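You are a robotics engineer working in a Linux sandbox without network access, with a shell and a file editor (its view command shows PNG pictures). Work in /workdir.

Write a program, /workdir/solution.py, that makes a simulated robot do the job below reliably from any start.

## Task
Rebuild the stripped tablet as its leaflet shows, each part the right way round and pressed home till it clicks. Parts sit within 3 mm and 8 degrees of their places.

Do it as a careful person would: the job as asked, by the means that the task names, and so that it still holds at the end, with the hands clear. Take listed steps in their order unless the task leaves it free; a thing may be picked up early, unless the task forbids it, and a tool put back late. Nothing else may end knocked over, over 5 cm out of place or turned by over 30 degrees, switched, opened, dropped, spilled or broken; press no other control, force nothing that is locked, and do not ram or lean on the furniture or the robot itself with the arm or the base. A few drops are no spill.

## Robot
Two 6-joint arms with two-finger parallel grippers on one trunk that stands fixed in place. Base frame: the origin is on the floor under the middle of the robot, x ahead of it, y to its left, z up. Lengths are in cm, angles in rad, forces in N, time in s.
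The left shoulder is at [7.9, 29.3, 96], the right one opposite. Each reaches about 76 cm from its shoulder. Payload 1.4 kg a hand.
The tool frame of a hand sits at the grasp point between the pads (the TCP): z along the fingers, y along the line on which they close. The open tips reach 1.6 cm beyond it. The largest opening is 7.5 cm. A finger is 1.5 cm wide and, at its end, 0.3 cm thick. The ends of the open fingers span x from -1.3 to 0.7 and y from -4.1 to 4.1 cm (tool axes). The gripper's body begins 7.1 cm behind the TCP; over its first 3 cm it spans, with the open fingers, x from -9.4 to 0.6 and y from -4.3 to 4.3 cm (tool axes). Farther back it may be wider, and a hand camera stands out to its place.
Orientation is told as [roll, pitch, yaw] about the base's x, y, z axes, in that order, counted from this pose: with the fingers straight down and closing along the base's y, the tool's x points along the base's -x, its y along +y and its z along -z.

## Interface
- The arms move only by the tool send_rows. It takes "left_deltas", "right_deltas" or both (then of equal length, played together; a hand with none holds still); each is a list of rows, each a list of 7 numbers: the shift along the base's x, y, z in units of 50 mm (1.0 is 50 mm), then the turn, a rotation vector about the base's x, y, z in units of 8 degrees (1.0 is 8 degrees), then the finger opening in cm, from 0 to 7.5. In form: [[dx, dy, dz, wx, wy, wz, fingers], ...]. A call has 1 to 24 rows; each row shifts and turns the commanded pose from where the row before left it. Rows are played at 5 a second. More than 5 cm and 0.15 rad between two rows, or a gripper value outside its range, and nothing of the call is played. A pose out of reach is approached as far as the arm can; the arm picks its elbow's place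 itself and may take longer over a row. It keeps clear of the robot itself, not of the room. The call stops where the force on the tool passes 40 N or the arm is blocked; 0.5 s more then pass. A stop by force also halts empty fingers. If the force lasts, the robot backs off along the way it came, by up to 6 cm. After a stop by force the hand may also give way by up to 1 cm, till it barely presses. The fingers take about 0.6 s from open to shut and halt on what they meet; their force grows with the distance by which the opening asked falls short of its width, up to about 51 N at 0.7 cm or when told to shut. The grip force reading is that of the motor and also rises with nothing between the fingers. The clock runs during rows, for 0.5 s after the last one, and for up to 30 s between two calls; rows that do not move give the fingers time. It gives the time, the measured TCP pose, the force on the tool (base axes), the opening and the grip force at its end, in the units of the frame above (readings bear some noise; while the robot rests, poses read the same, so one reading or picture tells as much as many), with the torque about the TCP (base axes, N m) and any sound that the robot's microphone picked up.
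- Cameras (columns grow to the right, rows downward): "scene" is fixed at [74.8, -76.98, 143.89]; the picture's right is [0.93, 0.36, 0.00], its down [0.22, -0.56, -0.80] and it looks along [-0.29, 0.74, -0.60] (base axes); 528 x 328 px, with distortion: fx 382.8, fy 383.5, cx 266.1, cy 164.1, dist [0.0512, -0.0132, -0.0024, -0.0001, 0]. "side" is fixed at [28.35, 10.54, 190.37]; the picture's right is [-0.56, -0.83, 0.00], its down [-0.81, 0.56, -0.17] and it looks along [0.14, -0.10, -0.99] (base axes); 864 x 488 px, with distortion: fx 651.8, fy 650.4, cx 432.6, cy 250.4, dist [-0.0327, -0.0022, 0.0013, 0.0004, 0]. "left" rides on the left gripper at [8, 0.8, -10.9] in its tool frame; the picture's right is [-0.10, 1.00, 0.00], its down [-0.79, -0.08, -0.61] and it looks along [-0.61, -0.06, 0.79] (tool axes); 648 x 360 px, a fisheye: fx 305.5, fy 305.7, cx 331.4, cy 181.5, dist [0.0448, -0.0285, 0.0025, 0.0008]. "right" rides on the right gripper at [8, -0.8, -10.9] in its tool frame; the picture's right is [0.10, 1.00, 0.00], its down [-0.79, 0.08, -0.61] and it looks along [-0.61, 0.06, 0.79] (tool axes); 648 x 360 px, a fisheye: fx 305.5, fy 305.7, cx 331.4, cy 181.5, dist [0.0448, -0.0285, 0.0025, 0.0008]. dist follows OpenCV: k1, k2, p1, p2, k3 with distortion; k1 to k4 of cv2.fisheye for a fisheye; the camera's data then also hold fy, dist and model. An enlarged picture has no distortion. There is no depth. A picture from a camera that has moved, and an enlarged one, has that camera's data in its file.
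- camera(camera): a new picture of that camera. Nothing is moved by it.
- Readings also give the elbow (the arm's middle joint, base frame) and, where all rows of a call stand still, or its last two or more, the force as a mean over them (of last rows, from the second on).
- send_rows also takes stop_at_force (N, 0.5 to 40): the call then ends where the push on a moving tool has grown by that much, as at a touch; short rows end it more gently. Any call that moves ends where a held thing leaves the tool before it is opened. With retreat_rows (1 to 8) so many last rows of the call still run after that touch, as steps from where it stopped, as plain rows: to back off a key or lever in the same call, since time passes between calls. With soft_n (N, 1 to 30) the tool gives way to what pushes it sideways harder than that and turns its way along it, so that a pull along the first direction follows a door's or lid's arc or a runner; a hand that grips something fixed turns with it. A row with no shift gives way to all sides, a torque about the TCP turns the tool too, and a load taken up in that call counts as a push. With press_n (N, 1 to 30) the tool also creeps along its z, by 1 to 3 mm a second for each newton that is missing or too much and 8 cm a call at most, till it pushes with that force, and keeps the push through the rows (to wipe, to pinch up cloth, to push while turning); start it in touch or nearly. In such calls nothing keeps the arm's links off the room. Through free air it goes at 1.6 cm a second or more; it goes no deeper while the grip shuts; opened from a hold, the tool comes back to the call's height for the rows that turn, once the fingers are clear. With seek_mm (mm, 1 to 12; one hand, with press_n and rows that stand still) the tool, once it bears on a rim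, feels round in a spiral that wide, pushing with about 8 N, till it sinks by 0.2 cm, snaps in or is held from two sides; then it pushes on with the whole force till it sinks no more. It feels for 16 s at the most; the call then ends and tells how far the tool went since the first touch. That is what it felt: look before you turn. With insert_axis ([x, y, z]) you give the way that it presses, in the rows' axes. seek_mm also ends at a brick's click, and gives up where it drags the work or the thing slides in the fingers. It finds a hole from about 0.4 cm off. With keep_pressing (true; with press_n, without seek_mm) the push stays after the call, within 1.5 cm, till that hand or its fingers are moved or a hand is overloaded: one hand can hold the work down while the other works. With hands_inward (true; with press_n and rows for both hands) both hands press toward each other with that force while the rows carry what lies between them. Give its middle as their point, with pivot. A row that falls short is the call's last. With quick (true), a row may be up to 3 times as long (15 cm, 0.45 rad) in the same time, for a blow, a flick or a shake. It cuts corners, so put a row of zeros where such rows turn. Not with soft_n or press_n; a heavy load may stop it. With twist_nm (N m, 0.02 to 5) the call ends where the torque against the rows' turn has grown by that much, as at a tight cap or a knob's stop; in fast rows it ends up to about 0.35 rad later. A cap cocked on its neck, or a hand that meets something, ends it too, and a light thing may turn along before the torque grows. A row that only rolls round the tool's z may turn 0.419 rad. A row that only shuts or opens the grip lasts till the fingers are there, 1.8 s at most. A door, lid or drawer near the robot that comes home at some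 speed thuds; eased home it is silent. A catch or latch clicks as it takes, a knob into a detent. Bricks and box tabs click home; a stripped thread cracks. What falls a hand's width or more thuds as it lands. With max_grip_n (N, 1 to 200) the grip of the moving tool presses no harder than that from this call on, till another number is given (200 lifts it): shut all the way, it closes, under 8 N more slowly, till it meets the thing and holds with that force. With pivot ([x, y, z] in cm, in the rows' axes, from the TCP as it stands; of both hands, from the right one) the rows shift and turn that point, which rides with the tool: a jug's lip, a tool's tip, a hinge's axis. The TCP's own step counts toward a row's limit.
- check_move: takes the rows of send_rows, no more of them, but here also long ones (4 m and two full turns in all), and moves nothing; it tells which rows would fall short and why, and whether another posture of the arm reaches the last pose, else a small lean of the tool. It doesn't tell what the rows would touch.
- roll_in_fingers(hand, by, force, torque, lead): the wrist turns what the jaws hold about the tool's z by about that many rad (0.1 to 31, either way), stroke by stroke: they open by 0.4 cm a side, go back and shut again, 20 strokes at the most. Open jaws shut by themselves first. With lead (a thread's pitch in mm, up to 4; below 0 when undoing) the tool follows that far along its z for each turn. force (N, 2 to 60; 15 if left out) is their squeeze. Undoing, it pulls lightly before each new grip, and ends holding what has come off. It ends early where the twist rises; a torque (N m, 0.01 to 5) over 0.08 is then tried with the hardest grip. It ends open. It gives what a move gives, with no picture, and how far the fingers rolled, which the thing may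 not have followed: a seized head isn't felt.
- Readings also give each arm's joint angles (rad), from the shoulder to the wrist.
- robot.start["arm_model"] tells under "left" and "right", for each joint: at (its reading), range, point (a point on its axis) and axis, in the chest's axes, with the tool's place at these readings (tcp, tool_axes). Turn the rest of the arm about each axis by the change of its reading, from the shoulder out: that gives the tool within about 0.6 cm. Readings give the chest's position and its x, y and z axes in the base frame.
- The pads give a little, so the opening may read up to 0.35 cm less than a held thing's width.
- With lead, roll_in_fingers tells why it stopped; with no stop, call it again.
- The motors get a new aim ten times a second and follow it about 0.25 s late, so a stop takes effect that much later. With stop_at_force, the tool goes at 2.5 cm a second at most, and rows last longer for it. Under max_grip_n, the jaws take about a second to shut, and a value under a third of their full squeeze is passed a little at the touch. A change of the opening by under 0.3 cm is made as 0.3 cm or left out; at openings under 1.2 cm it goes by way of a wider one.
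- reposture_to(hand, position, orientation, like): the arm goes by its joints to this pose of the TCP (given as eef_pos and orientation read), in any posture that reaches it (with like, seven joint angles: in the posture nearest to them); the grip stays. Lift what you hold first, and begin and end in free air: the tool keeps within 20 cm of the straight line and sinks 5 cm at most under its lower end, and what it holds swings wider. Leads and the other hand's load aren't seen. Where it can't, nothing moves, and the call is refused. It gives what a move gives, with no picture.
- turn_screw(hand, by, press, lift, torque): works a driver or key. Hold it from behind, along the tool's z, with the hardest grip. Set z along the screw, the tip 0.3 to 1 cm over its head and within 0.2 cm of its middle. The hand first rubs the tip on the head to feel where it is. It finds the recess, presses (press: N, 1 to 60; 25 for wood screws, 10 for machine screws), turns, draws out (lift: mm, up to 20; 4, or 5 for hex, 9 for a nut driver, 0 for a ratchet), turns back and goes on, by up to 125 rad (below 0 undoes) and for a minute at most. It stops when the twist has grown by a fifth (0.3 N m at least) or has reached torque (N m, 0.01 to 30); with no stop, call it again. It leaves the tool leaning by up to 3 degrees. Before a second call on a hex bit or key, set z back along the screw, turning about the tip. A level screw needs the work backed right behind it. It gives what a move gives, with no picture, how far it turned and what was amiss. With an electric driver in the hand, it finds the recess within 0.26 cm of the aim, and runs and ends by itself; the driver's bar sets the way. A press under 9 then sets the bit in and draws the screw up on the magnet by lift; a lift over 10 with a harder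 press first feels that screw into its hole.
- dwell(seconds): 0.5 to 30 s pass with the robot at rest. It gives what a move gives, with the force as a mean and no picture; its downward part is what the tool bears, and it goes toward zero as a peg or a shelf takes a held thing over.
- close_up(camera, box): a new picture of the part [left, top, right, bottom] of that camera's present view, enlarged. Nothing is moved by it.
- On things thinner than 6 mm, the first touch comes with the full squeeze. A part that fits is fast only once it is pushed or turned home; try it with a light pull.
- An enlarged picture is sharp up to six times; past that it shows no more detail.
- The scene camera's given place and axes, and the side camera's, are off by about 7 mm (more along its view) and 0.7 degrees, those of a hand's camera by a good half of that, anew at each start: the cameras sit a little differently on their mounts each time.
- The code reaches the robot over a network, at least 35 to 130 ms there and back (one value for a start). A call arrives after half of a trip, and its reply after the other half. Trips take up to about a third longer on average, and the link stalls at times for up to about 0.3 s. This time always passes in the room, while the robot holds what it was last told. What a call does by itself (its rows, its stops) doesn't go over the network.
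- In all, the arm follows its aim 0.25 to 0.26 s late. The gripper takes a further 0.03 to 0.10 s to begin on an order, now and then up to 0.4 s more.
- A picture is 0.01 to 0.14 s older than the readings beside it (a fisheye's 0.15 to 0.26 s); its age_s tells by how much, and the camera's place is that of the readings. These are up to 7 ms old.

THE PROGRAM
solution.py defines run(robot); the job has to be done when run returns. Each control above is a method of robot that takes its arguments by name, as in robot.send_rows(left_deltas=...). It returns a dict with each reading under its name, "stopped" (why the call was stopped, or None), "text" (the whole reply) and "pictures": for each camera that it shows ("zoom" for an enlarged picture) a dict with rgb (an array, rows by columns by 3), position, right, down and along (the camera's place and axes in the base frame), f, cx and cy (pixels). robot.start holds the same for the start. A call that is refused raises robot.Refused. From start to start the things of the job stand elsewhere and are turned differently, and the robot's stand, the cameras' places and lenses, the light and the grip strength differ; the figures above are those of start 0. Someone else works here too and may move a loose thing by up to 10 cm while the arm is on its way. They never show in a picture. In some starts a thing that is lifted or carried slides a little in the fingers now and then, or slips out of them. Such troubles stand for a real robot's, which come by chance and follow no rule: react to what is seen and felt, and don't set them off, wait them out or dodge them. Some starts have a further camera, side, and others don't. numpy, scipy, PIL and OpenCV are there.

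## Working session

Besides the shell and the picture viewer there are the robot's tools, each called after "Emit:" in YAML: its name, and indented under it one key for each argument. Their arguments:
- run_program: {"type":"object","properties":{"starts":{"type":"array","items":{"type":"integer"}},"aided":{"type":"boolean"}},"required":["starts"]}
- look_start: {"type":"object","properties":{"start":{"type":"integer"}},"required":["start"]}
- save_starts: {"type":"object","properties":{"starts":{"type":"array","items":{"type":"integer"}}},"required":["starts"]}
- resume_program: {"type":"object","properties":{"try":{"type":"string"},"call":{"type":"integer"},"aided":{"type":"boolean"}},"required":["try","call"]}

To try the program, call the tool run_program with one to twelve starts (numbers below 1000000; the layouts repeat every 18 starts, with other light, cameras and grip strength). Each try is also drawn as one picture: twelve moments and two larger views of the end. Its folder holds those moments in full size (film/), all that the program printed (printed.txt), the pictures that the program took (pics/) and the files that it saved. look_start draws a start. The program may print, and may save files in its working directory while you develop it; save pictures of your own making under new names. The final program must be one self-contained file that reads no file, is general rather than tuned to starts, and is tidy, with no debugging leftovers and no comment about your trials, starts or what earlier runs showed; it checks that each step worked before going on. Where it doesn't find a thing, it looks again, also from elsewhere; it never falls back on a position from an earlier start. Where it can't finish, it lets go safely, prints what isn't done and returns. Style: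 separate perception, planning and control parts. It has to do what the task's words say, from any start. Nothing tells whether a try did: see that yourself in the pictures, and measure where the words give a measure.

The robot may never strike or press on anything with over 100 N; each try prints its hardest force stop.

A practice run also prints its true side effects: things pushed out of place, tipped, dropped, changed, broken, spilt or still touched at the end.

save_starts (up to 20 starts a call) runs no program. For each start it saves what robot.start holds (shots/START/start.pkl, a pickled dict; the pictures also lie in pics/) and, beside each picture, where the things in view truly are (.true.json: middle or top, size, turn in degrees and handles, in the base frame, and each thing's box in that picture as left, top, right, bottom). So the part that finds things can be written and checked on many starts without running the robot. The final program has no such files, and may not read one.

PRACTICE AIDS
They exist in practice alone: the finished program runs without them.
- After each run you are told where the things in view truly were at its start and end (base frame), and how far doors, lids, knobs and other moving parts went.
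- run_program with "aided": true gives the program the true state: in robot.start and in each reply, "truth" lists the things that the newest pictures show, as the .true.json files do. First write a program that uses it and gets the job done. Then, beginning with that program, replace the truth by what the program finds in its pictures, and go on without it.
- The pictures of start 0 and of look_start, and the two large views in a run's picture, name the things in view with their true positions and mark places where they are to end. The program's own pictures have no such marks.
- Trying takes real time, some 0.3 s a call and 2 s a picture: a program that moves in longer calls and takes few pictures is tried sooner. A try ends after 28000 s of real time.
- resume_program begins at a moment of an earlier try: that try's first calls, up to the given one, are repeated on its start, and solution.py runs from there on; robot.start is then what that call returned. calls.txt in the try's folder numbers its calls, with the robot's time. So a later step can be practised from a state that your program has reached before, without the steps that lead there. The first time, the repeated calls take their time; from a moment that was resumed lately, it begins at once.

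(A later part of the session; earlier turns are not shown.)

View /workdir/v/side0.png

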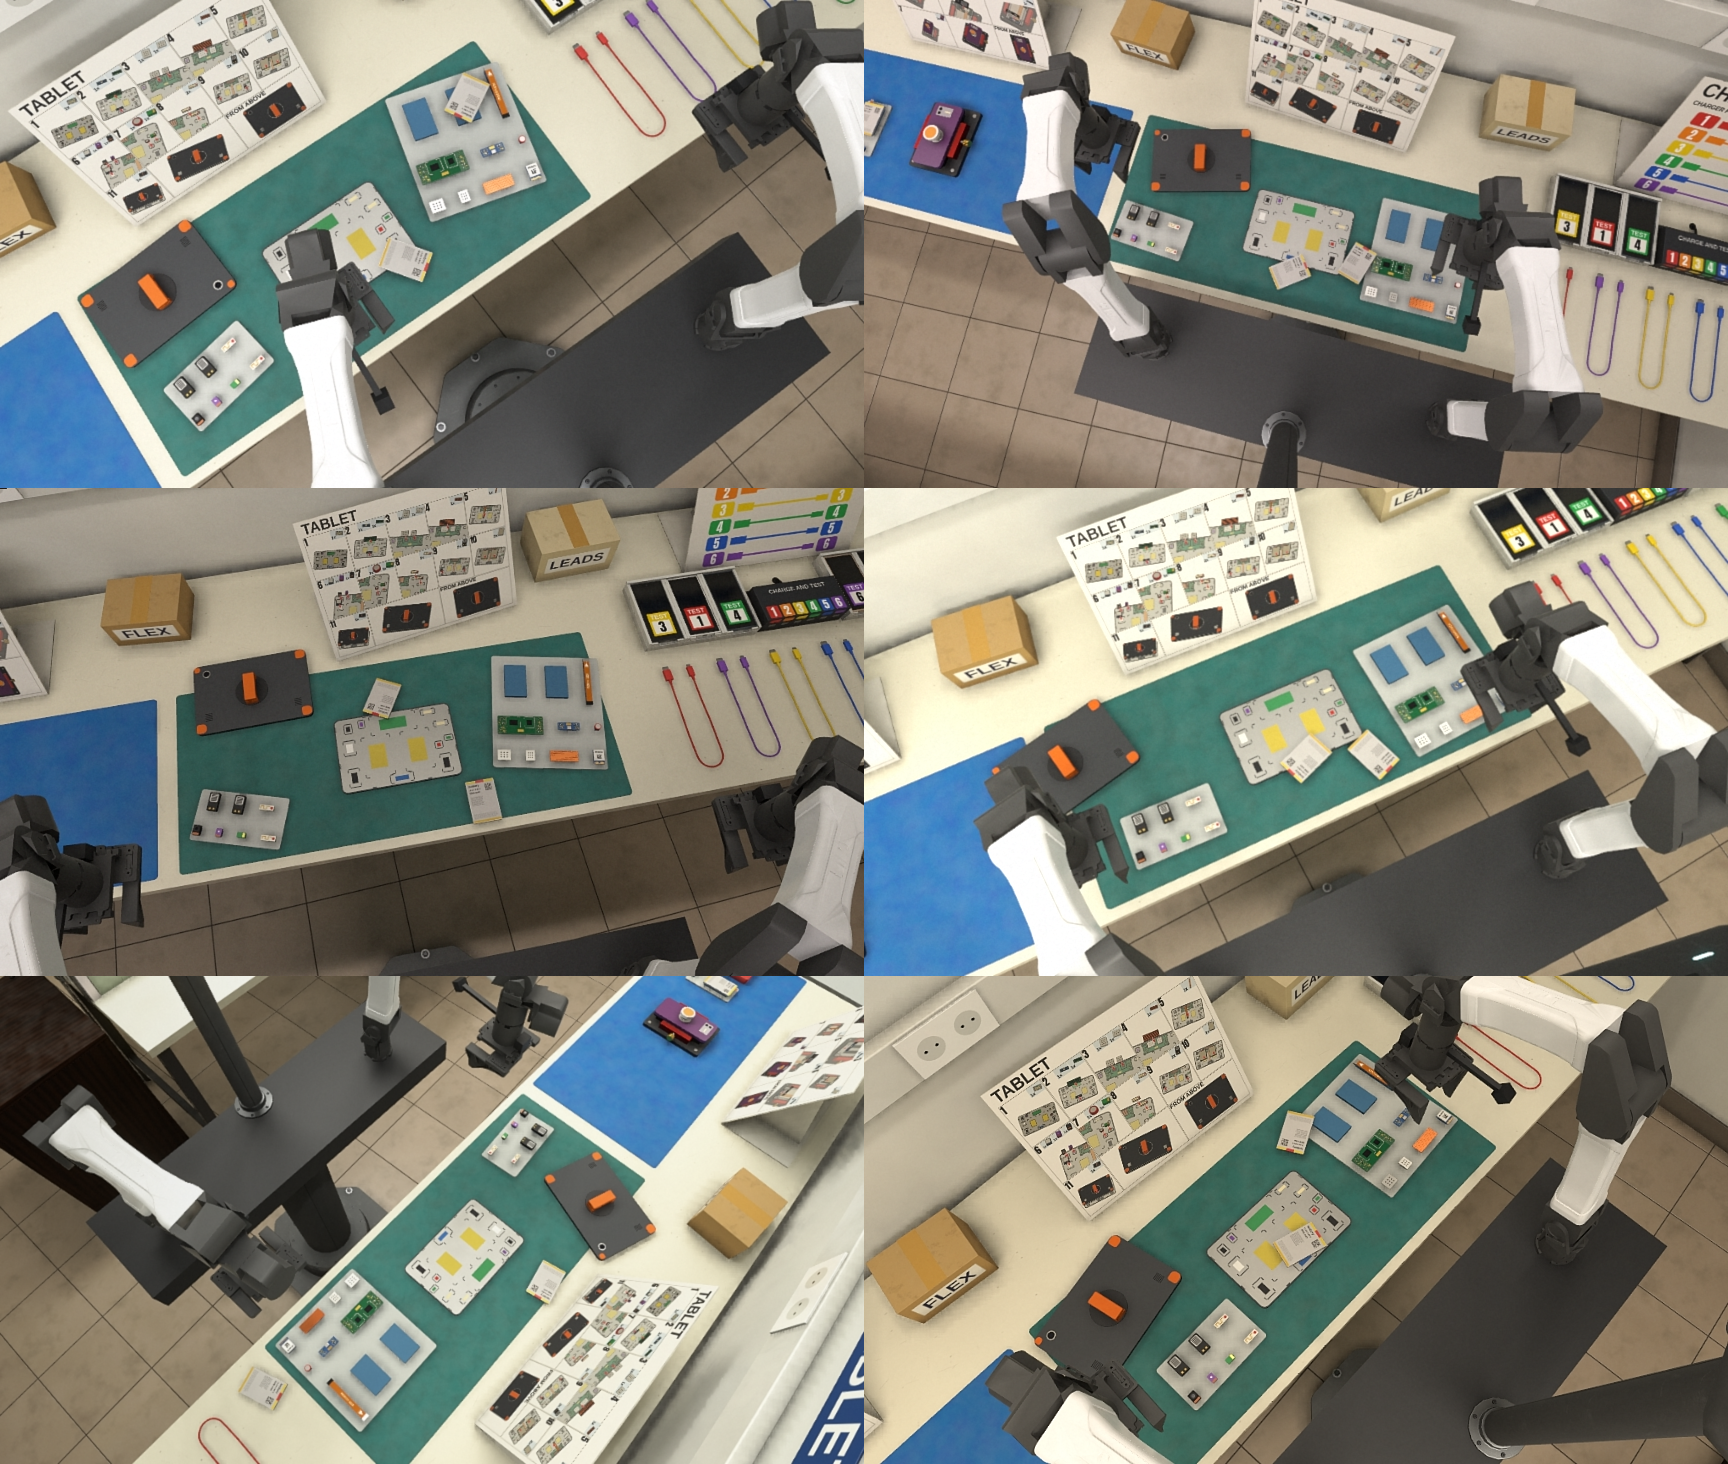

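View /workdir/v/side1.png

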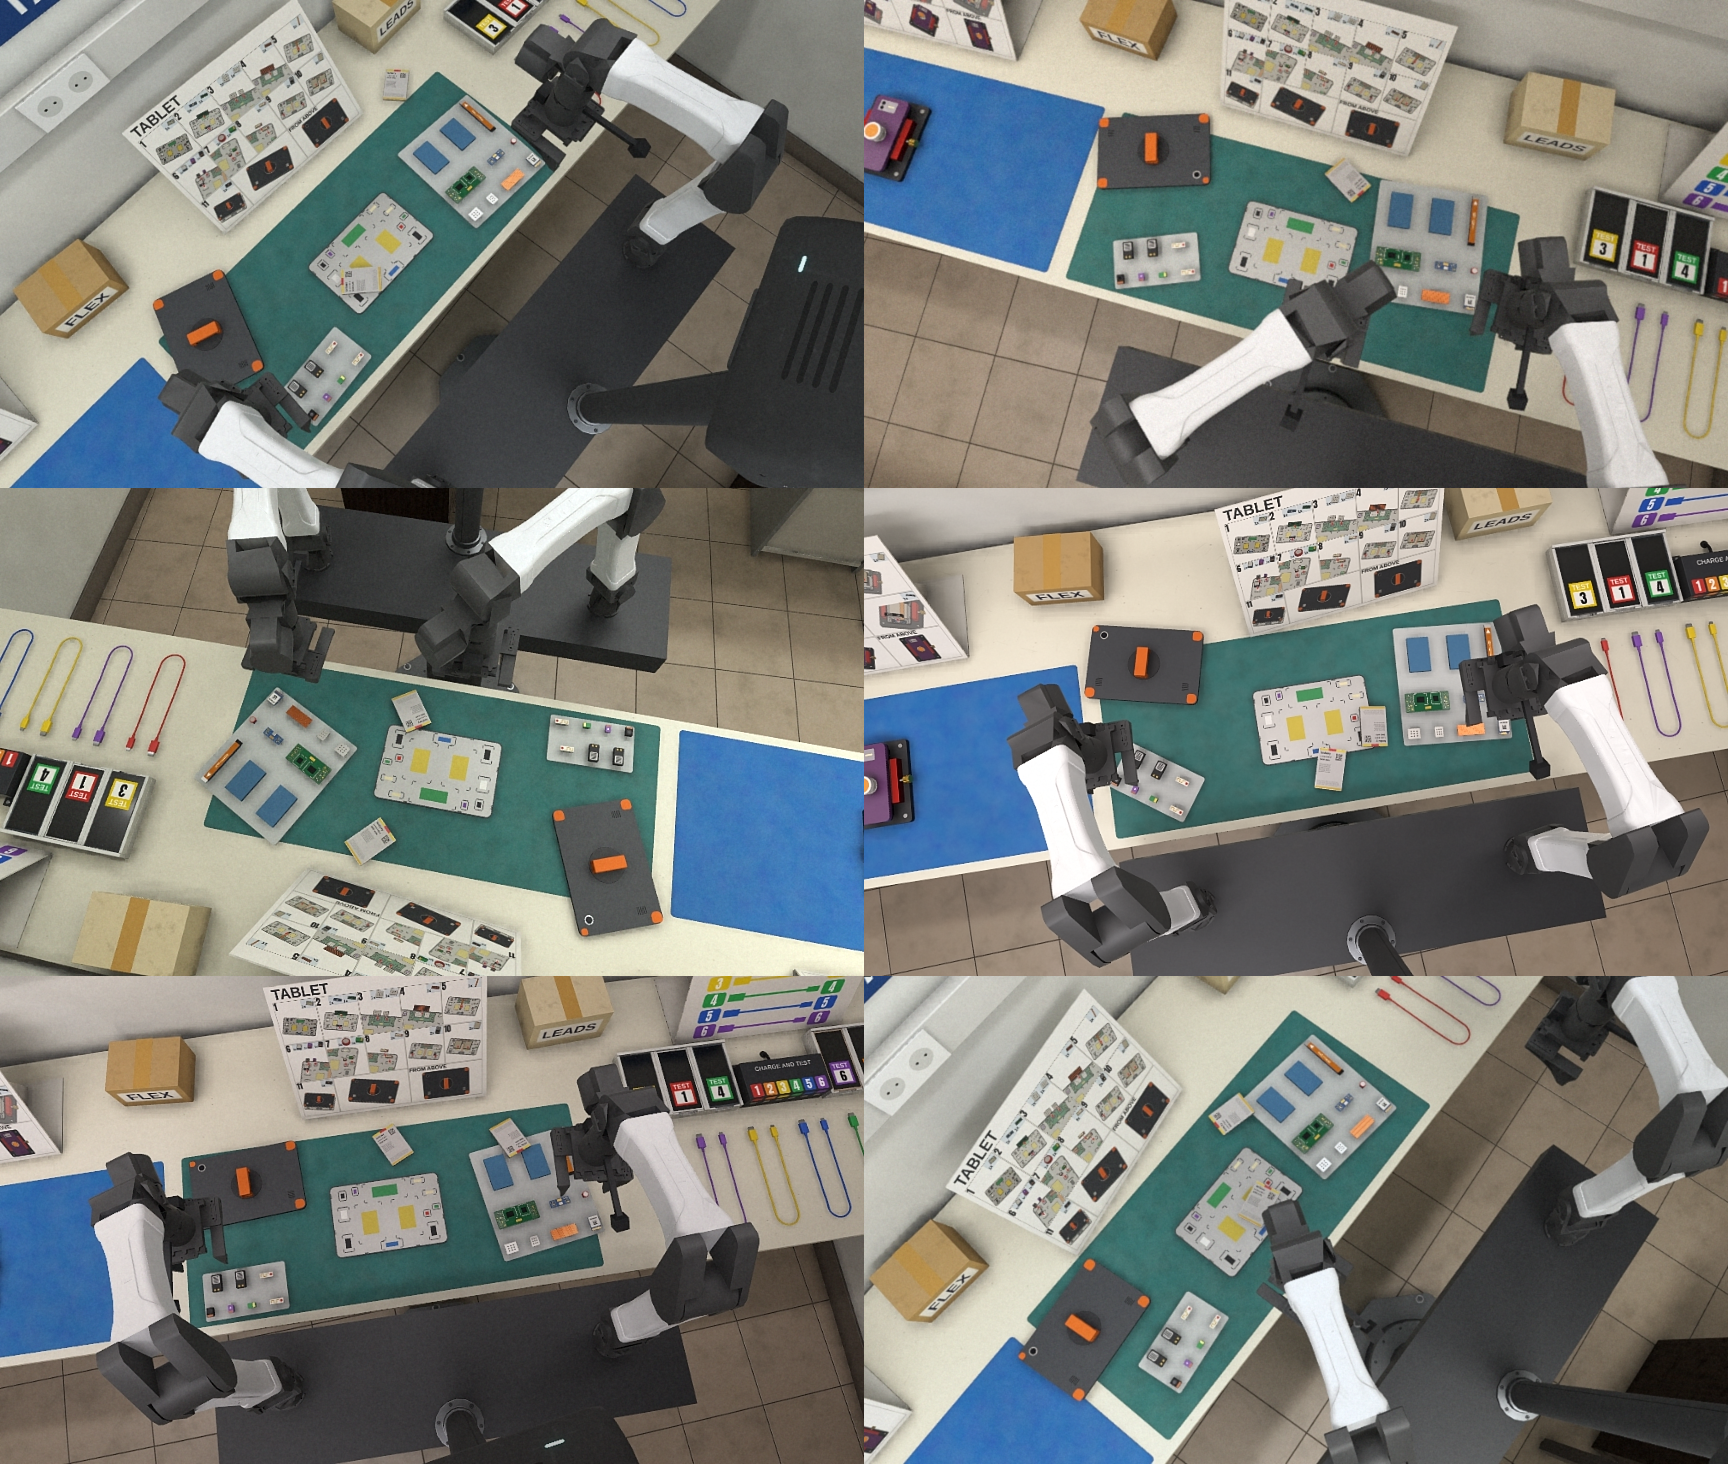

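View /workdir/v/side2.png

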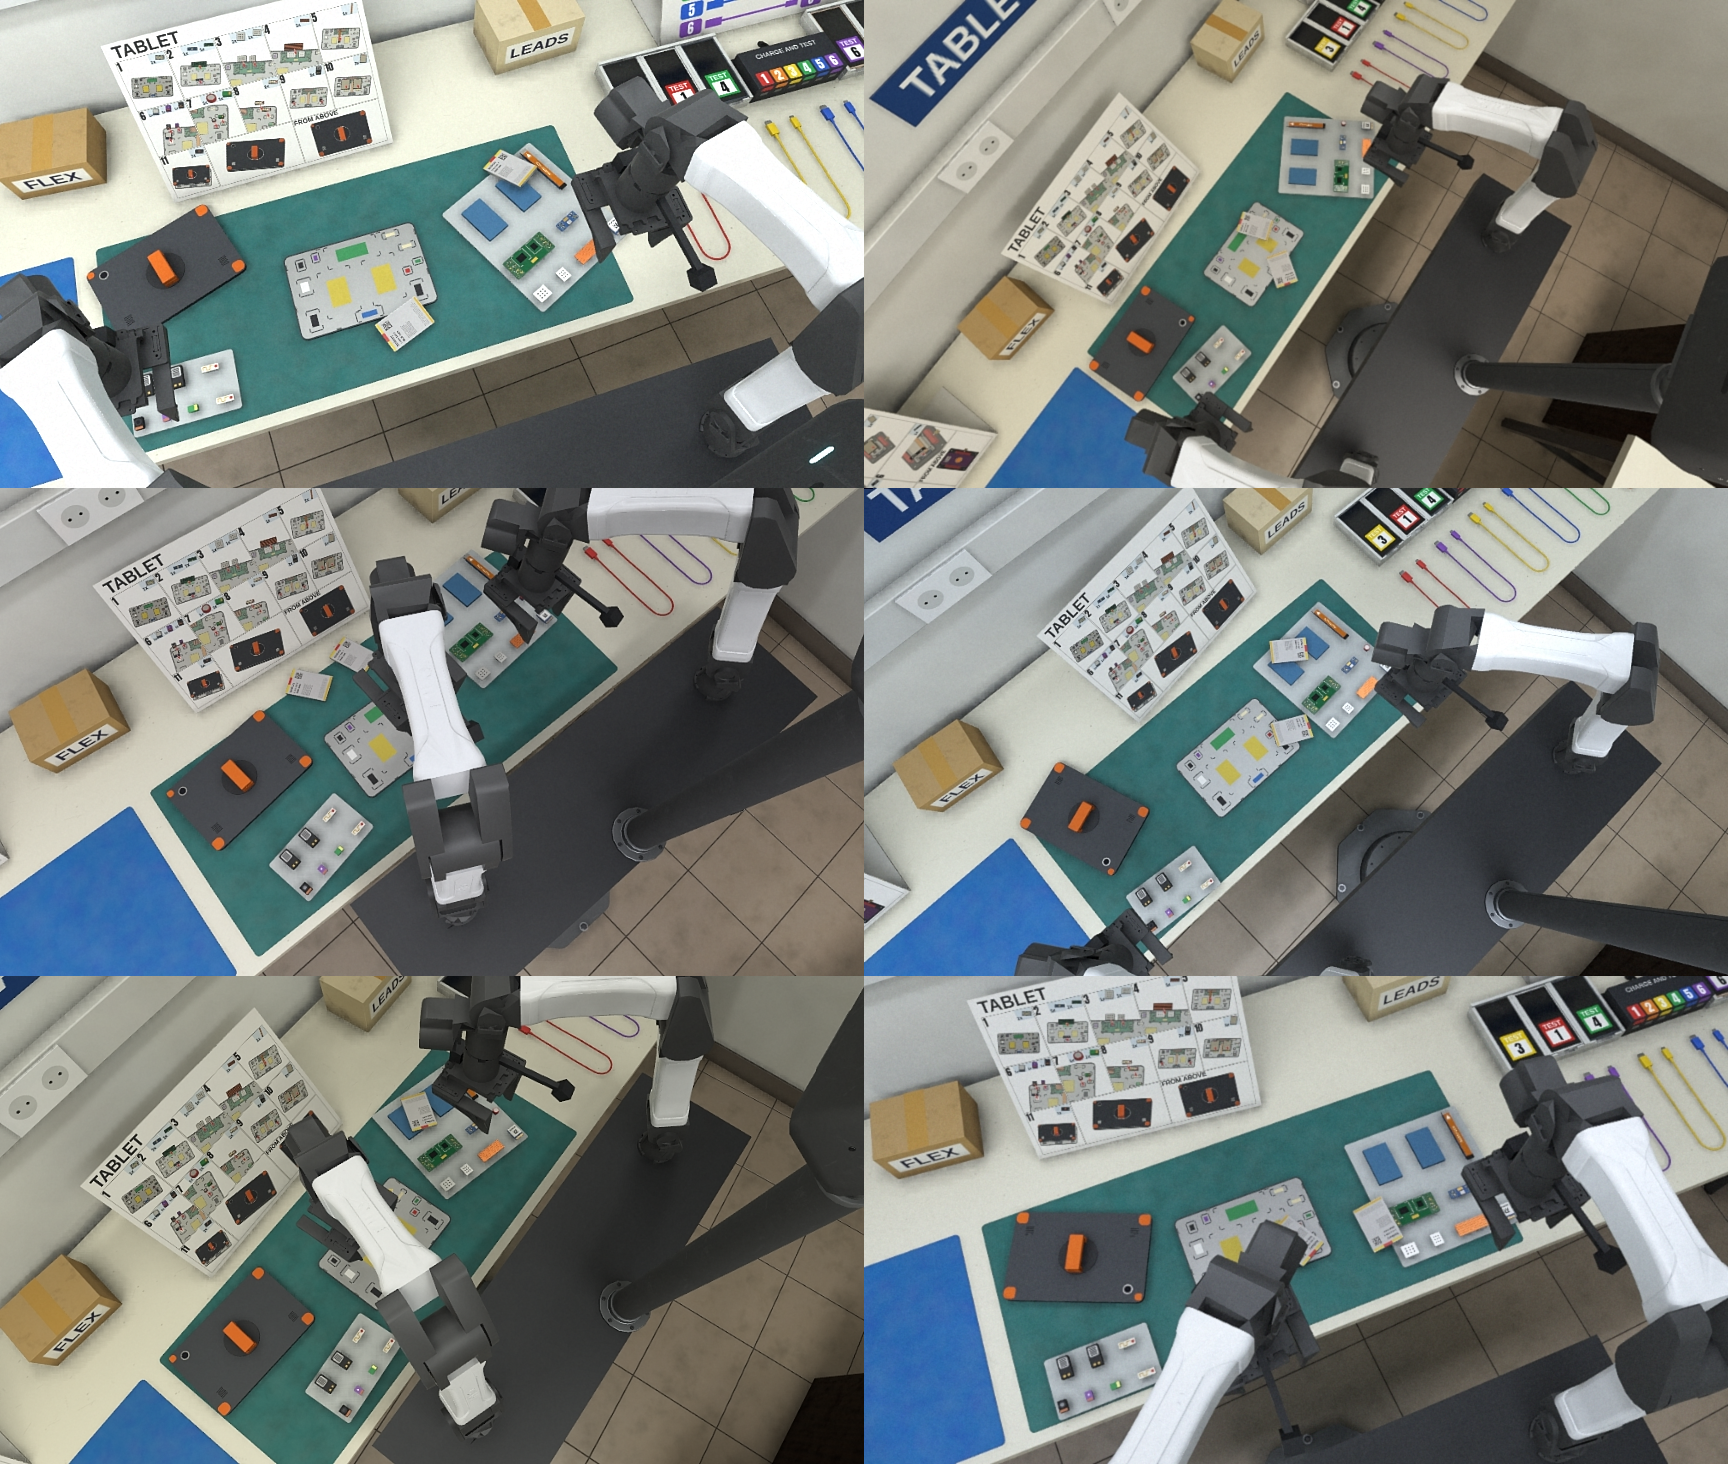

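```bash
cd /workdir; cat > solution.py <<'EOF'
import numpy as np, pickle, json
from PIL import Image
def run(robot):
    s=robot.start
    print(json.dumps(s.get('truth'),default=str)[:6000])
    def z(cam,box,name):
        r=robot.close_up(camera=cam,box=box)
        p=r['pictures']['zoom']
        Image.fromarray(p['rgb']).save(name+'.png')
        print(name,{k:(v if k!='rgb' else v.shape) for k,v in p.items()})
        print(r['text'][:600])
    z('side',[260,0,500,145],'leaf')
    z('side',[270,10,390,90],'leaf_a')
    z('side',[370,0,490,80],'leaf_b')
    z('side',[275,55,395,135],'leaf_c')
    z('side',[370,50,490,130],'leaf_d')
    z('side',[320,190,460,290],'tab')
    z('side',[460,140,620,290],'trayR')
    z('side',[180,270,310,360],'trayL')
    z('side',[170,155,320,260],'cover')
EOF
```

```text
(no output)
```

Emit:
run_program:
  starts: [10]
  aided: true

```text
start 10: the program ran to its end; ended at 3 s after 9 calls; force stops 0; side effects: none; picture: runs/002_start10/film.png
truly, at the start (base frame, cm): tablet main board middle [34.0, -19.3, 75.6], turned -82.0 degrees; tablet socket board middle [35.4, -29.0, 75.7], turned -82.0 degrees; large shield can middle [27.1, -16.8, 75.5], turned -82.0 degrees; small shield can middle [27.8, -22.0, 75.5], turned -82.0 degrees; copper heat sink middle [28.8, -28.6, 75.5], turned -82.0 degrees; tablet ribbon middle [46.3, -32.1, 75.6], turned -82.0 degrees; rear camera middle [23.2, 46.9, 75.8], turned -89.0 degrees; selfie camera middle [23.3, 42.7, 75.7], turned -89.0 degrees; modem middle [29.8, -35.4, 75.6], turned -82.0 degrees; headphone socket middle [23.3, 38.3, 75.7], turned -89.0 degrees; vibration motor middle [36.3, -34.8, 75.6], turned -82.0 degrees; antenna middle [23.4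, 33.1, 75.7], turned -89.0 degrees; antenna middle [29.1, 34.8, 75.7], turned -89.0 degrees; tablet speaker middle [29.0, 45.2, 75.8], turned -89.0 degrees; tablet speaker middle [29.1, 40.2, 75.8], turned -89.0 degrees; tablet battery middle [54.2, 4.8, 74.5], turned -64.0 degrees
truly, at the end (base frame, cm): tablet main board middle [34.0, -19.3, 75.6], turned -82.0 degrees; tablet socket board middle [35.4, -29.0, 75.7], turned -82.0 degrees; large shield can middle [27.1, -16.8, 75.5], turned -82.0 degrees; small shield can middle [27.8, -22.0, 75.5], turned -82.0 degrees; copper heat sink middle [28.8, -28.6, 75.5], turned -82.0 degrees; tablet ribbon middle [46.3, -32.1, 75.6], turned -82.0 degrees; rear camera middle [23.2, 46.9, 75.8], turned -89.0 degrees; selfie camera middle [23.3, 42.7, 75.7], turned -89.0 degrees; modem middle [29.8, -35.4, 75.6], turned -82.0 degrees; headphone socket middle [23.3, 38.3, 75.7], turned -89.0 degrees; vibration motor middle [36.3, -34.8, 75.6], turned -82.0 degrees; antenna middle [23.4, 33.1, 75.7], turned -89.0 degrees; antenna middle [29.1, 34.8, 75.7], turned -89.0 degrees; tablet speaker middle [29.0, 45.2, 75.8], turned -89.0 degrees; tablet speaker middle [29.1, 40.2, 75.8], turned -89.0 degrees; tablet battery middle [54.2, 4.8, 74.5], turned -64.0 degrees
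and cy of its own
leaf_a {'position': array([ 10.55,   2.61, 184.31]), 'right': array([-0.1524, -0.9883,  0.    ]), 'down': array([-0.9649,  0.1488, -0.2163]), 'along': array([ 0.2138, -0.033 , -0.9763]), 'f': 3132.0, 'cx': 1043.4, 'cy': 1438.9, 'age_s': 0.017, 'rgb': (486, 864, 3)}
5.90 times; it has an f, cx and cy of its own
leaf_b {'position': array([ 10.55,   2.61, 184.31]), 'right': array([-0.1524, -0.9883,  0.    ]), 'down': array([-0.9649,  0.1488, -0.2163]), 'along': array([ 0.2138, -0.033 , -0.9763]), 'f': 3151.8, 'cx': 447.7, 'cy': 1504.5, 'age_s': 0.049, 'rgb': (486, 864, 3)}
5.93 times; it has an f, cx and cy of its own
leaf_c {'position': array([ 10.55,   2.61, 184.31]), 'right': array([-0.1524, -0.9883,  0.    ]), 'down': array([-0.9649,  0.1488, -0.2163]), 'along': array([ 0.2138, -0.033 , -0.9763]), 'f': 3158.3, 'cx': 1016.9, 'cy': 1176.1, 'age_s': 0.028, 'rgb': (486, 864, 3)}
5.95 times; it has an f, cx and cy of its own
leaf_d {'position': array([ 10.55,   2.61, 184.31]), 'right': array([-0.1524, -0.9883,  0.    ]), 'down': array([-0.9649,  0.1488, -0.2163]), 'along': array([ 0.2138, -0.033 , -0.9763]), 'f': 3178.4, 'cx': 447.8, 'cy': 1210.2, 'age_s': 0.036, 'rgb': (486, 864, 3)}
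5.98 times; it has an f, cx and cy of its own
tab {'position': array([ 10.55,   2.61, 184.31]), 'right': array([-0.1524, -0.9883,  0.    ]), 'down': array([-0.9649,  0.1488, -0.2163]), 'along': array([ 0.2138, -0.033 , -0.9763]), 'f': 2572.1, 'cx': 638.9, 'cy': 294.1, 'age_s': 0.025, 'rgb': (486, 864, 3)}
4.84 times; it has an f, cx and cy of its own
trayR {'position': array([ 10.55,   2.61, 184.31]), 'right': array([-0.1524, -0.9883,  0.    ]), 'down': array([-0.9649,  0.1488, -0.2163]), 'along': array([ 0.2138, -0.033 , -0.9763]), 'f': 1708.4, 'cx': 84.6, 'cy': 358.4, 'age_s': 0.043, 'rgb': (486, 864, 3)}
3.22 times; it has an f, cx and cy of its own
trayL {'position': array([ 10.55,   2.61, 184.31]), 'right': array([-0.1524, -0.9883,  0.    ]), 'down': array([-0.9649,  0.1488, -0.2163]), 'along': array([ 0.2138, -0.033 , -0.9763]), 'f': 2839.3, 'cx': 1441.9, 'cy': -105.3, 'age_s': 0.042, 'rgb': (486, 864, 3)}
5.35 times; it has an f, cx and cy of its own
cover {'position': array([ 10.55,   2.61, 184.31]), 'right': array([-0.1524, -0.9883,  0.    ]), 'down': array([-0.9649,  0.1488, -0.2163]), 'along': array([ 0.2138, -0.033 , -0.9763]), 'f': 2426.8, 'cx': 1296.0, 'cy': 442.3, 'age_s': 0.027, 'rgb': (486, 864, 3)}
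4.57 times; it has an f, cx and cy of its own
```

```bash
cd /workdir; ls -R runs/002_start10 | head -50; head -c 1500 runs/002_start10/printed.txt; cat runs/002_start10/calls.txt
```

```text
runs/002_start10:
calls.txt
cover.png
film
film.png
leaf.png
leaf_a.png
leaf_b.png
leaf_c.png
leaf_d.png
pics
printed.txt
solution.py
tab.png
trayL.png
trayR.png

runs/002_start10/film:
00_0s.png
01_0s.png
02_0s.png
03_0s.png
04_0s.png
05_0s.png
06_3s.png
07_3s.png
08_3s.png
09_3s.png
10_3s.png
11_3s.png

runs/002_start10/pics:
000_left.json
000_left.png
000_right.json
000_right.png
000_scene.json
000_scene.png
000_side.json
000_side.png
001_zoom.json
001_zoom.png
002_zoom.json
002_zoom.png
003_zoom.json
003_zoom.png
004_zoom.json
004_zoom.png
005_zoom.json
005_zoom.png
[{"name": "tablet main board", "centre": [34.0, -19.3, 75.6], "size": [9.2, 4.0, 0.3], "yaw": -82.0, "tilt": 0, "foot_top_z": [75.4, 75.7]}, {"name": "tablet socket board", "centre": [35.4, -29.0, 75.7], "size": [4.4, 1.6, 0.6], "yaw": -82.0, "tilt": 0, "foot_top_z": [75.4, 76.0]}, {"name": "large shield can", "centre": [27.1, -16.8, 75.5], "size": [2.6, 2.2, 0.3], "yaw": -82.0, "tilt": 0, "foot_top_z": [75.4, 75.7]}, {"name": "small shield can", "centre": [27.8, -22.0, 75.5], "size": [1.8, 2.2, 0.3], "yaw": -82.0, "tilt": 0, "foot_top_z": [75.4, 75.7]}, {"name": "copper heat sink", "centre": [28.8, -28.6, 75.5], "size": [5.6, 2.2, 0.3], "yaw": -82.0, "tilt": 0, "foot_top_z": [75.4, 75.7]}, {"name": "tablet ribbon", "centre": [46.3, -32.1, 75.6], "size": [1.4, 10.7, 0.4], "yaw": -82.0, "tilt": 0, "foot_top_z": [75.4, 75.8]}, {"name": "rear camera", "centre": [23.2, 46.9, 75.8], "size": [1.4, 1.9, 0.7], "yaw": -89.0, "tilt": 0, "foot_top_z": [75.4, 76.1]}, {"name": "selfie camera", "centre": [23.3, 42.7, 75.7], "size":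 [1.1, 1.6, 0.6], "yaw": -89.0, "tilt": 0, "foot_top_z": [75.4, 75.9]}, {"name": "modem", "centre": [29.8, -35.4, 75.6], "size": [2.2, 3.0, 0.4], "yaw": -82.0, "tilt": 0, "foot_top_z": [75.4, 75.8]}, {"name": "headphone socket", "centre": [23.3, 38.3, 75.7], "size": [1.6, 1.0, 0.6], "yaw": -89.0, "tilt": 0, "foot_top_z": [75.4, 76.0]}, {"name": "vibration motor", "centre": [36.3, -34.8, 75.6], "size": [1.3, 1.3, 0.5], "yaw": -82.0, "tilt": 0, "foot_top_z": [75.4,1 0.1 s close_up
2 0.4 s close_up
3 0.7 s close_up
4 0.9 s close_up
5 1.2 s close_up
6 1.5 s close_up
7 1.9 s close_up
8 2.2 s close_up
9 2.5 s close_up
```

View /workdir/runs/002_start10/leaf.png

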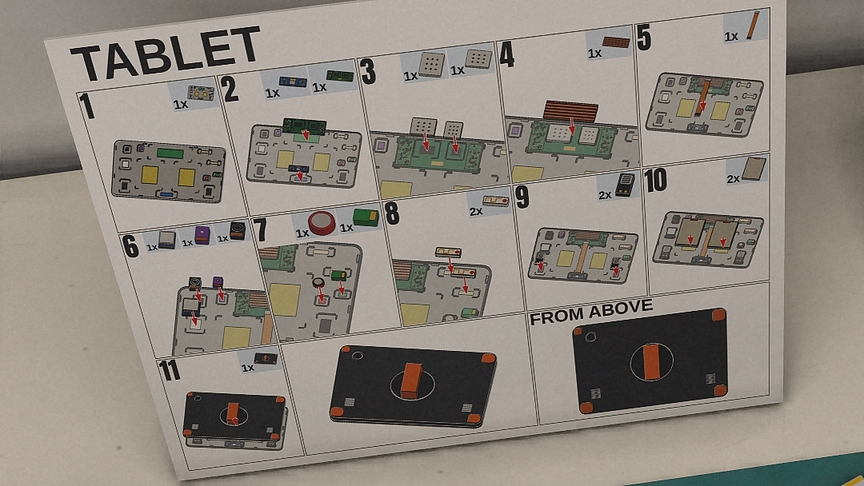

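View /workdir/runs/002_start10/tab.png

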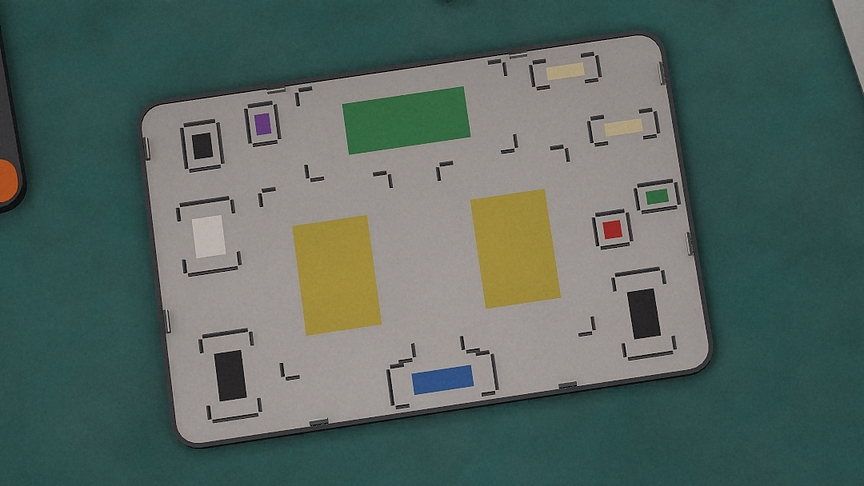

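View /workdir/runs/002_start10/leaf_a.png

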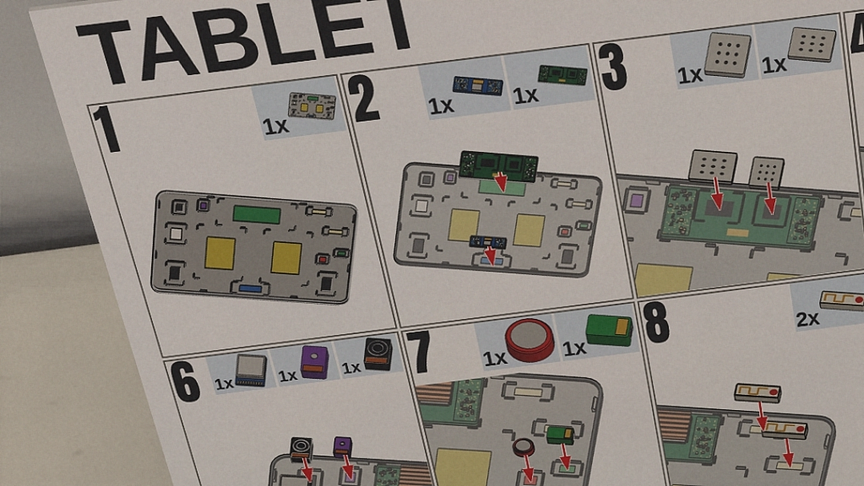

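View /workdir/runs/002_start10/leaf_b.png

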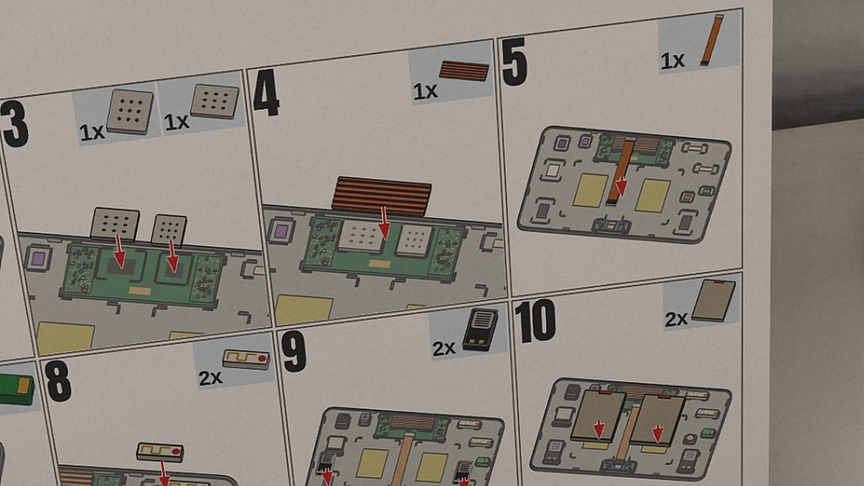

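View /workdir/runs/002_start10/trayR.png

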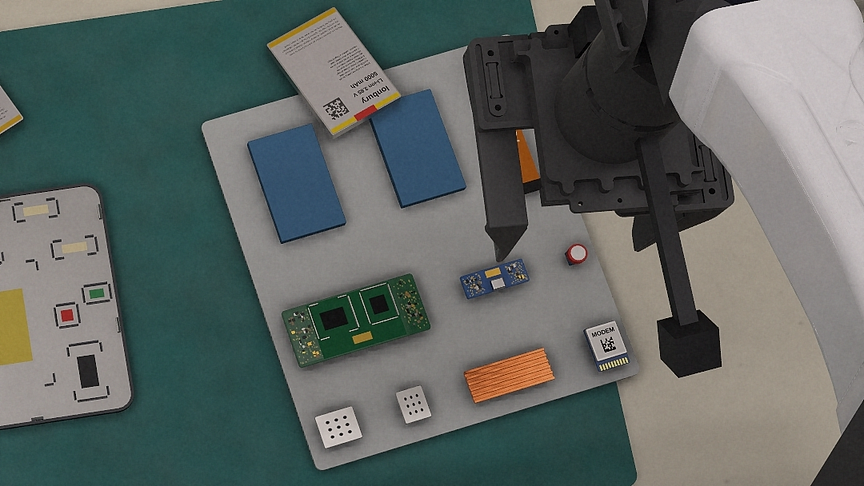

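View /workdir/runs/002_start10/trayL.png

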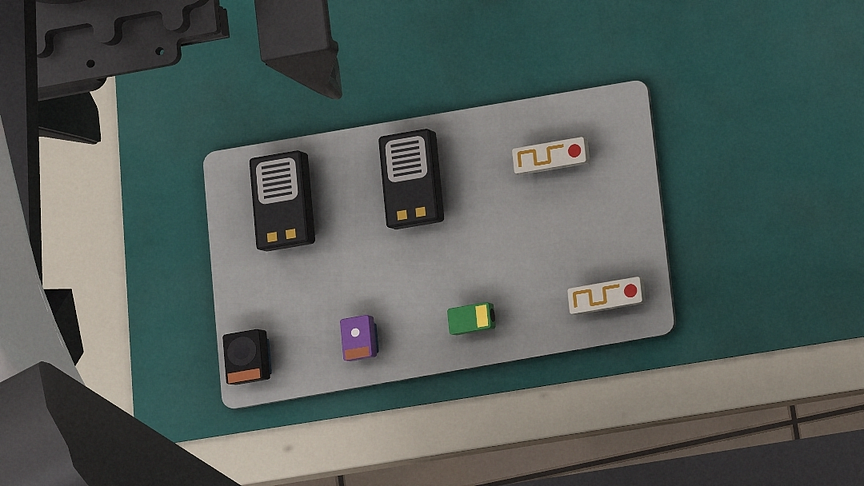

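View /workdir/runs/002_start10/cover.png

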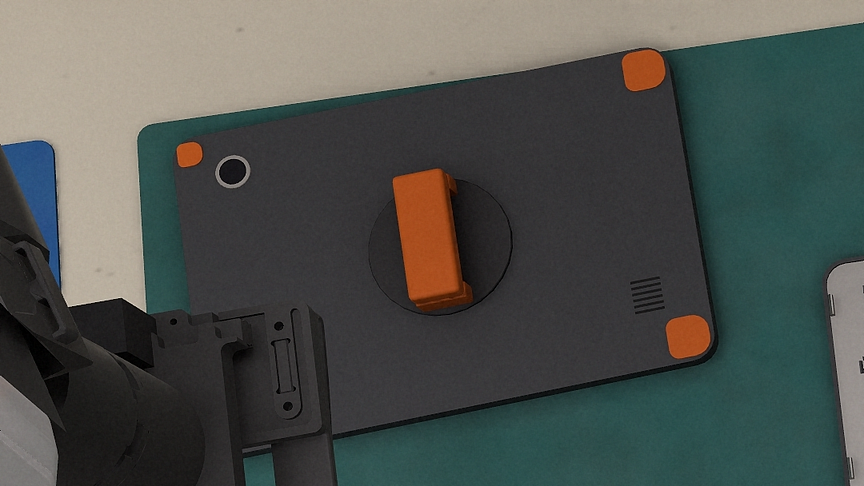

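View /workdir/runs/002_start10/film.png

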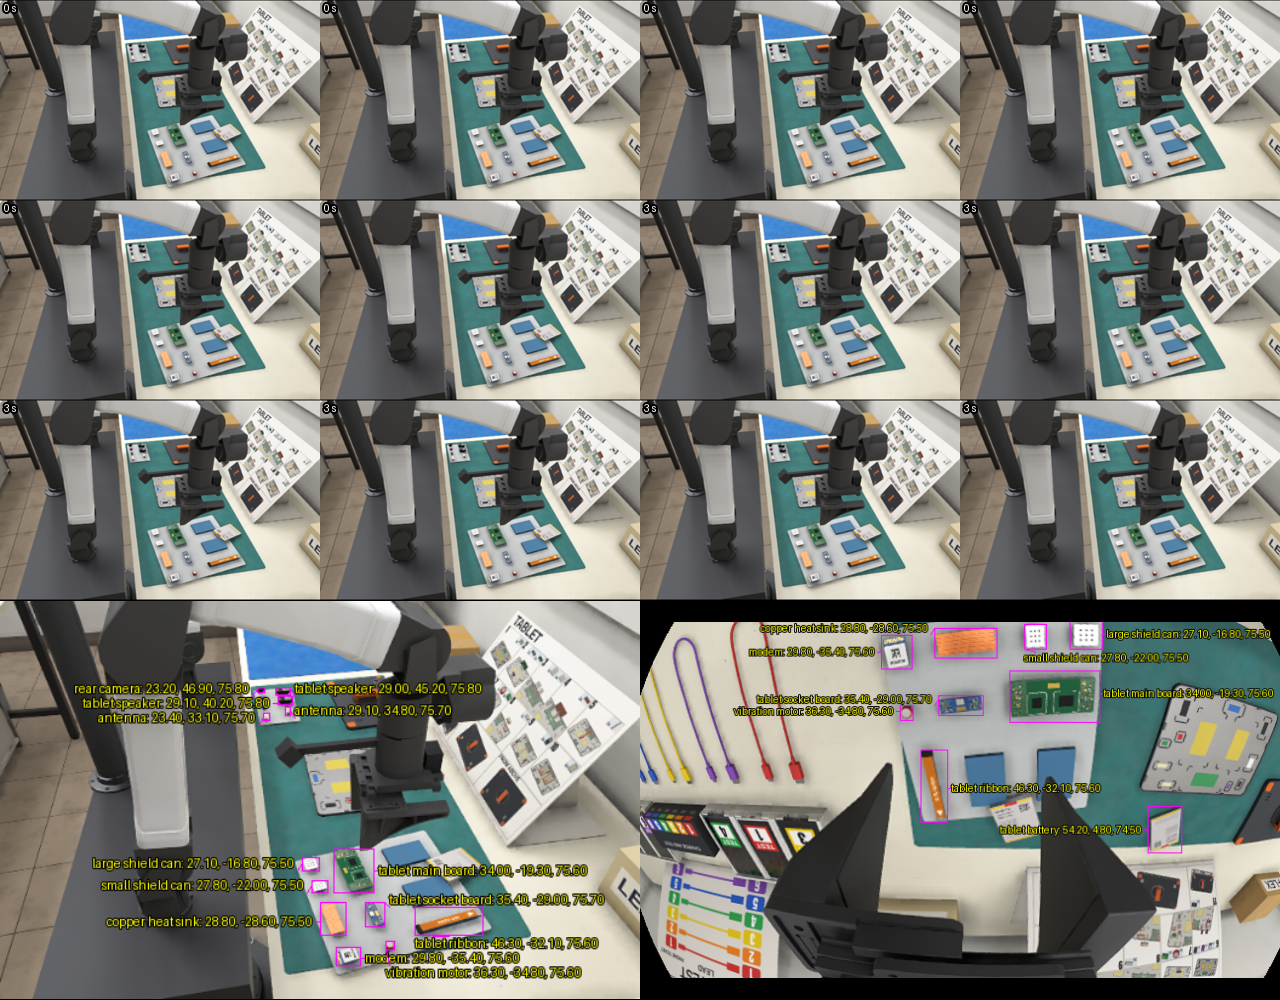

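Emit:
save_starts:
  starts: [18,19,20,21,22,23,36,37,38,39,100,101,102,103,1004,1005,5006,77777,500001,900002]

```text
shots/18: start.pkl, pics/000_scene.true.json, pics/000_right.true.json, pics/000_left.true.json, pics/000_side.true.json
shots/19: start.pkl, pics/000_scene.true.json, pics/000_right.true.json, pics/000_left.true.json, pics/000_side.true.json
shots/20: start.pkl, pics/000_scene.true.json, pics/000_right.true.json, pics/000_left.true.json, pics/000_side.true.json
shots/21: start.pkl, pics/000_scene.true.json, pics/000_right.true.json, pics/000_left.true.json, pics/000_side.true.json
shots/22: start.pkl, pics/000_scene.true.json, pics/000_right.true.json, pics/000_left.true.json, pics/000_side.true.json
shots/23: start.pkl, pics/000_scene.true.json, pics/000_right.true.json, pics/000_left.true.json, pics/000_side.true.json
shots/36: start.pkl, pics/000_scene.true.json, pics/000_right.true.json, pics/000_left.true.json, pics/000_side.true.json
shots/37: start.pkl, pics/000_scene.true.json, pics/000_right.true.json, pics/000_left.true.json, pics/000_side.true.json
shots/38: start.pkl, pics/000_scene.true.json, pics/000_right.true.json, pics/000_left.true.json, pics/000_side.true.json
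shots/39: start.pkl, pics/000_scene.true.json, pics/000_right.true.json, pics/000_left.true.json, pics/000_side.true.json
shots/100: start.pkl, pics/000_scene.true.json, pics/000_right.true.json, pics/000_left.true.json, pics/000_side.true.json
shots/101: start.pkl, pics/000_scene.true.json, pics/000_right.true.json, pics/000_left.true.json, pics/000_side.true.json
shots/102: start.pkl, pics/000_scene.true.json, pics/000_right.true.json, pics/000_left.true.json, pics/000_side.true.json
shots/103: start.pkl, pics/000_scene.true.json, pics/000_right.true.json, pics/000_left.true.json, pics/000_side.true.json
shots/1004: start.pkl, pics/000_scene.true.json, pics/000_right.true.json, pics/000_left.true.json, pics/000_side.true.json
shots/1005: start.pkl, pics/000_scene.true.json, pics/000_right.true.json, pics/000_left.true.json, pics/000_side.true.json
shots/5006: start.pkl, pics/000_scene.true.json, pics/000_right.true.json, pics/000_left.true.json, pics/000_side.true.json
shots/77777: start.pkl, pics/000_scene.true.json, pics/000_right.true.json, pics/000_left.true.json, pics/000_side.true.json
shots/500001: start.pkl, pics/000_scene.true.json, pics/000_right.true.json, pics/000_left.true.json, pics/000_side.true.json
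shots/900002: start.pkl, pics/000_scene.true.json, pics/000_right.true.json, pics/000_left.true.json, pics/000_side.true.json
```

```bash
cd /workdir; cat > devlib.py <<'EOF'
import numpy as np, pickle, json, time, os
from scipy.spatial.transform import Rotation as Rot
from PIL import Image
R0=np.diag([-1.,1.,-1.])
def rot_of(rpy): return Rot.from_euler('xyz',rpy).as_matrix()@R0
class Arm:
    def __init__(s,robot,side):
        s.r=robot; s.side=side; s.last=robot.start
        s.p=np.array(s.last[side+'_eef_pos']); s.R=rot_of(s.last[side+'_orientation']); s.w=s.last[side+'_width']
    def meas(s):
        return np.array(s.last[s.side+'_eef_pos']), rot_of(s.last[s.side+'_orientation'])
    def rows(s,rows,**kw):
        t=time.time()
        s.last=s.r.send_rows(**{s.side+'_deltas':[list(map(float,r)) for r in rows]},**kw)
        s.dt=time.time()-t
        return s.last
    def goto(s,p,R=None,w=None,step=3.0,hold=0,frm=None,**kw):
        if R is None: R=s.R
        if w is not None: s.w=w
        p=np.array(p,float)
        p0,Rq=(s.p,s.R) if frm is None else frm
        d=p-p0; rv=Rot.from_matrix(R@Rq.T).as_rotvec()
        n=int(max(1,np.ceil(np.linalg.norm(d)/step),np.ceil(np.linalg.norm(rv)/0.13)))
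        rows=[list(d/n/5)+list(np.degrees(rv)/n/8)+[s.w]]*n+[[0]*6+[s.w]]*hold
        for i in range(0,len(rows),24): r=s.rows(rows[i:i+24],**kw)
        s.p,s.R=p,R
        return r
    def rep(s,tag=''):
        p,R=s.meas()
        print(tag,'t=%.1f'%s.last['clock'],'cmd',s.p.round(2),'err',(p-s.p).round(2),'rerr',np.degrees(Rot.from_matrix(R@s.R.T).as_rotvec()).round(1),'F',s.last[s.side+'_ft_force'],'w',s.last[s.side+'_width'],s.last[s.side+'_grip_force'],s.last['stopped'],'dt %.1f'%getattr(s,'dt',0),flush=True)
def save(r,name):
    out={k:v for k,v in r.items() if k!='pictures'}
    out['pictures']={c:dict(p) for c,p in r['pictures'].items()}
    pickle.dump(out,open(name+'.pkl','wb'))
    for c,p in out['pictures'].items(): Image.fromarray(p['rgb']).save(f'{name}_{c}.png')
def yawR(deg): return rot_of([0,0,np.radians(deg)])
EOF
cat > solution.py <<'EOF'
import sys; sys.path.insert(0,'/workdir')
from devlib import *
def run(robot):
    print(os.getcwd(), [m for m in dir(robot) if not m.startswith('_')])
    A=Arm(robot,'right')
    r=A.goto([40,-5,92],yawR(0)); A.rep('a'); print(r['text']); print(r.keys(), r['pictures'].keys())
    r=A.goto([40,3,85],yawR(0)); A.rep('b')
    t=time.time(); r=robot.camera(camera='right'); print('cam',time.time()-t, r.keys(), r['text']); save(r,'c1')
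    t=time.time(); r=robot.close_up(camera='right',box=[170,0,490,180]); print('zoom',time.time()-t); save(r,'z1')
    for i in range(3):
        A.goto(A.p); A.rep('hold')
    for d in ([.1,0,0],)*6+([-.1,0,0],)*10+([0,.1,0],)*8+([0,-.1,0],)*10+([0,0,.1],)*8+([0,0,-.1],)*10:
        A.goto(A.p+d); A.rep(str(d))
    A.goto([40,3,80],w=2.0,hold=3); A.rep('low')
    save(robot.camera(camera='right'),'c2')
    save(robot.close_up(camera='right',box=[230,80,430,200]),'z2')
    A.goto([40,3,80],w=0.0,hold=3); A.rep('shut')
    save(robot.close_up(camera='right',box=[230,80,430,200]),'z3')
EOF
```

```text
(no output)
```

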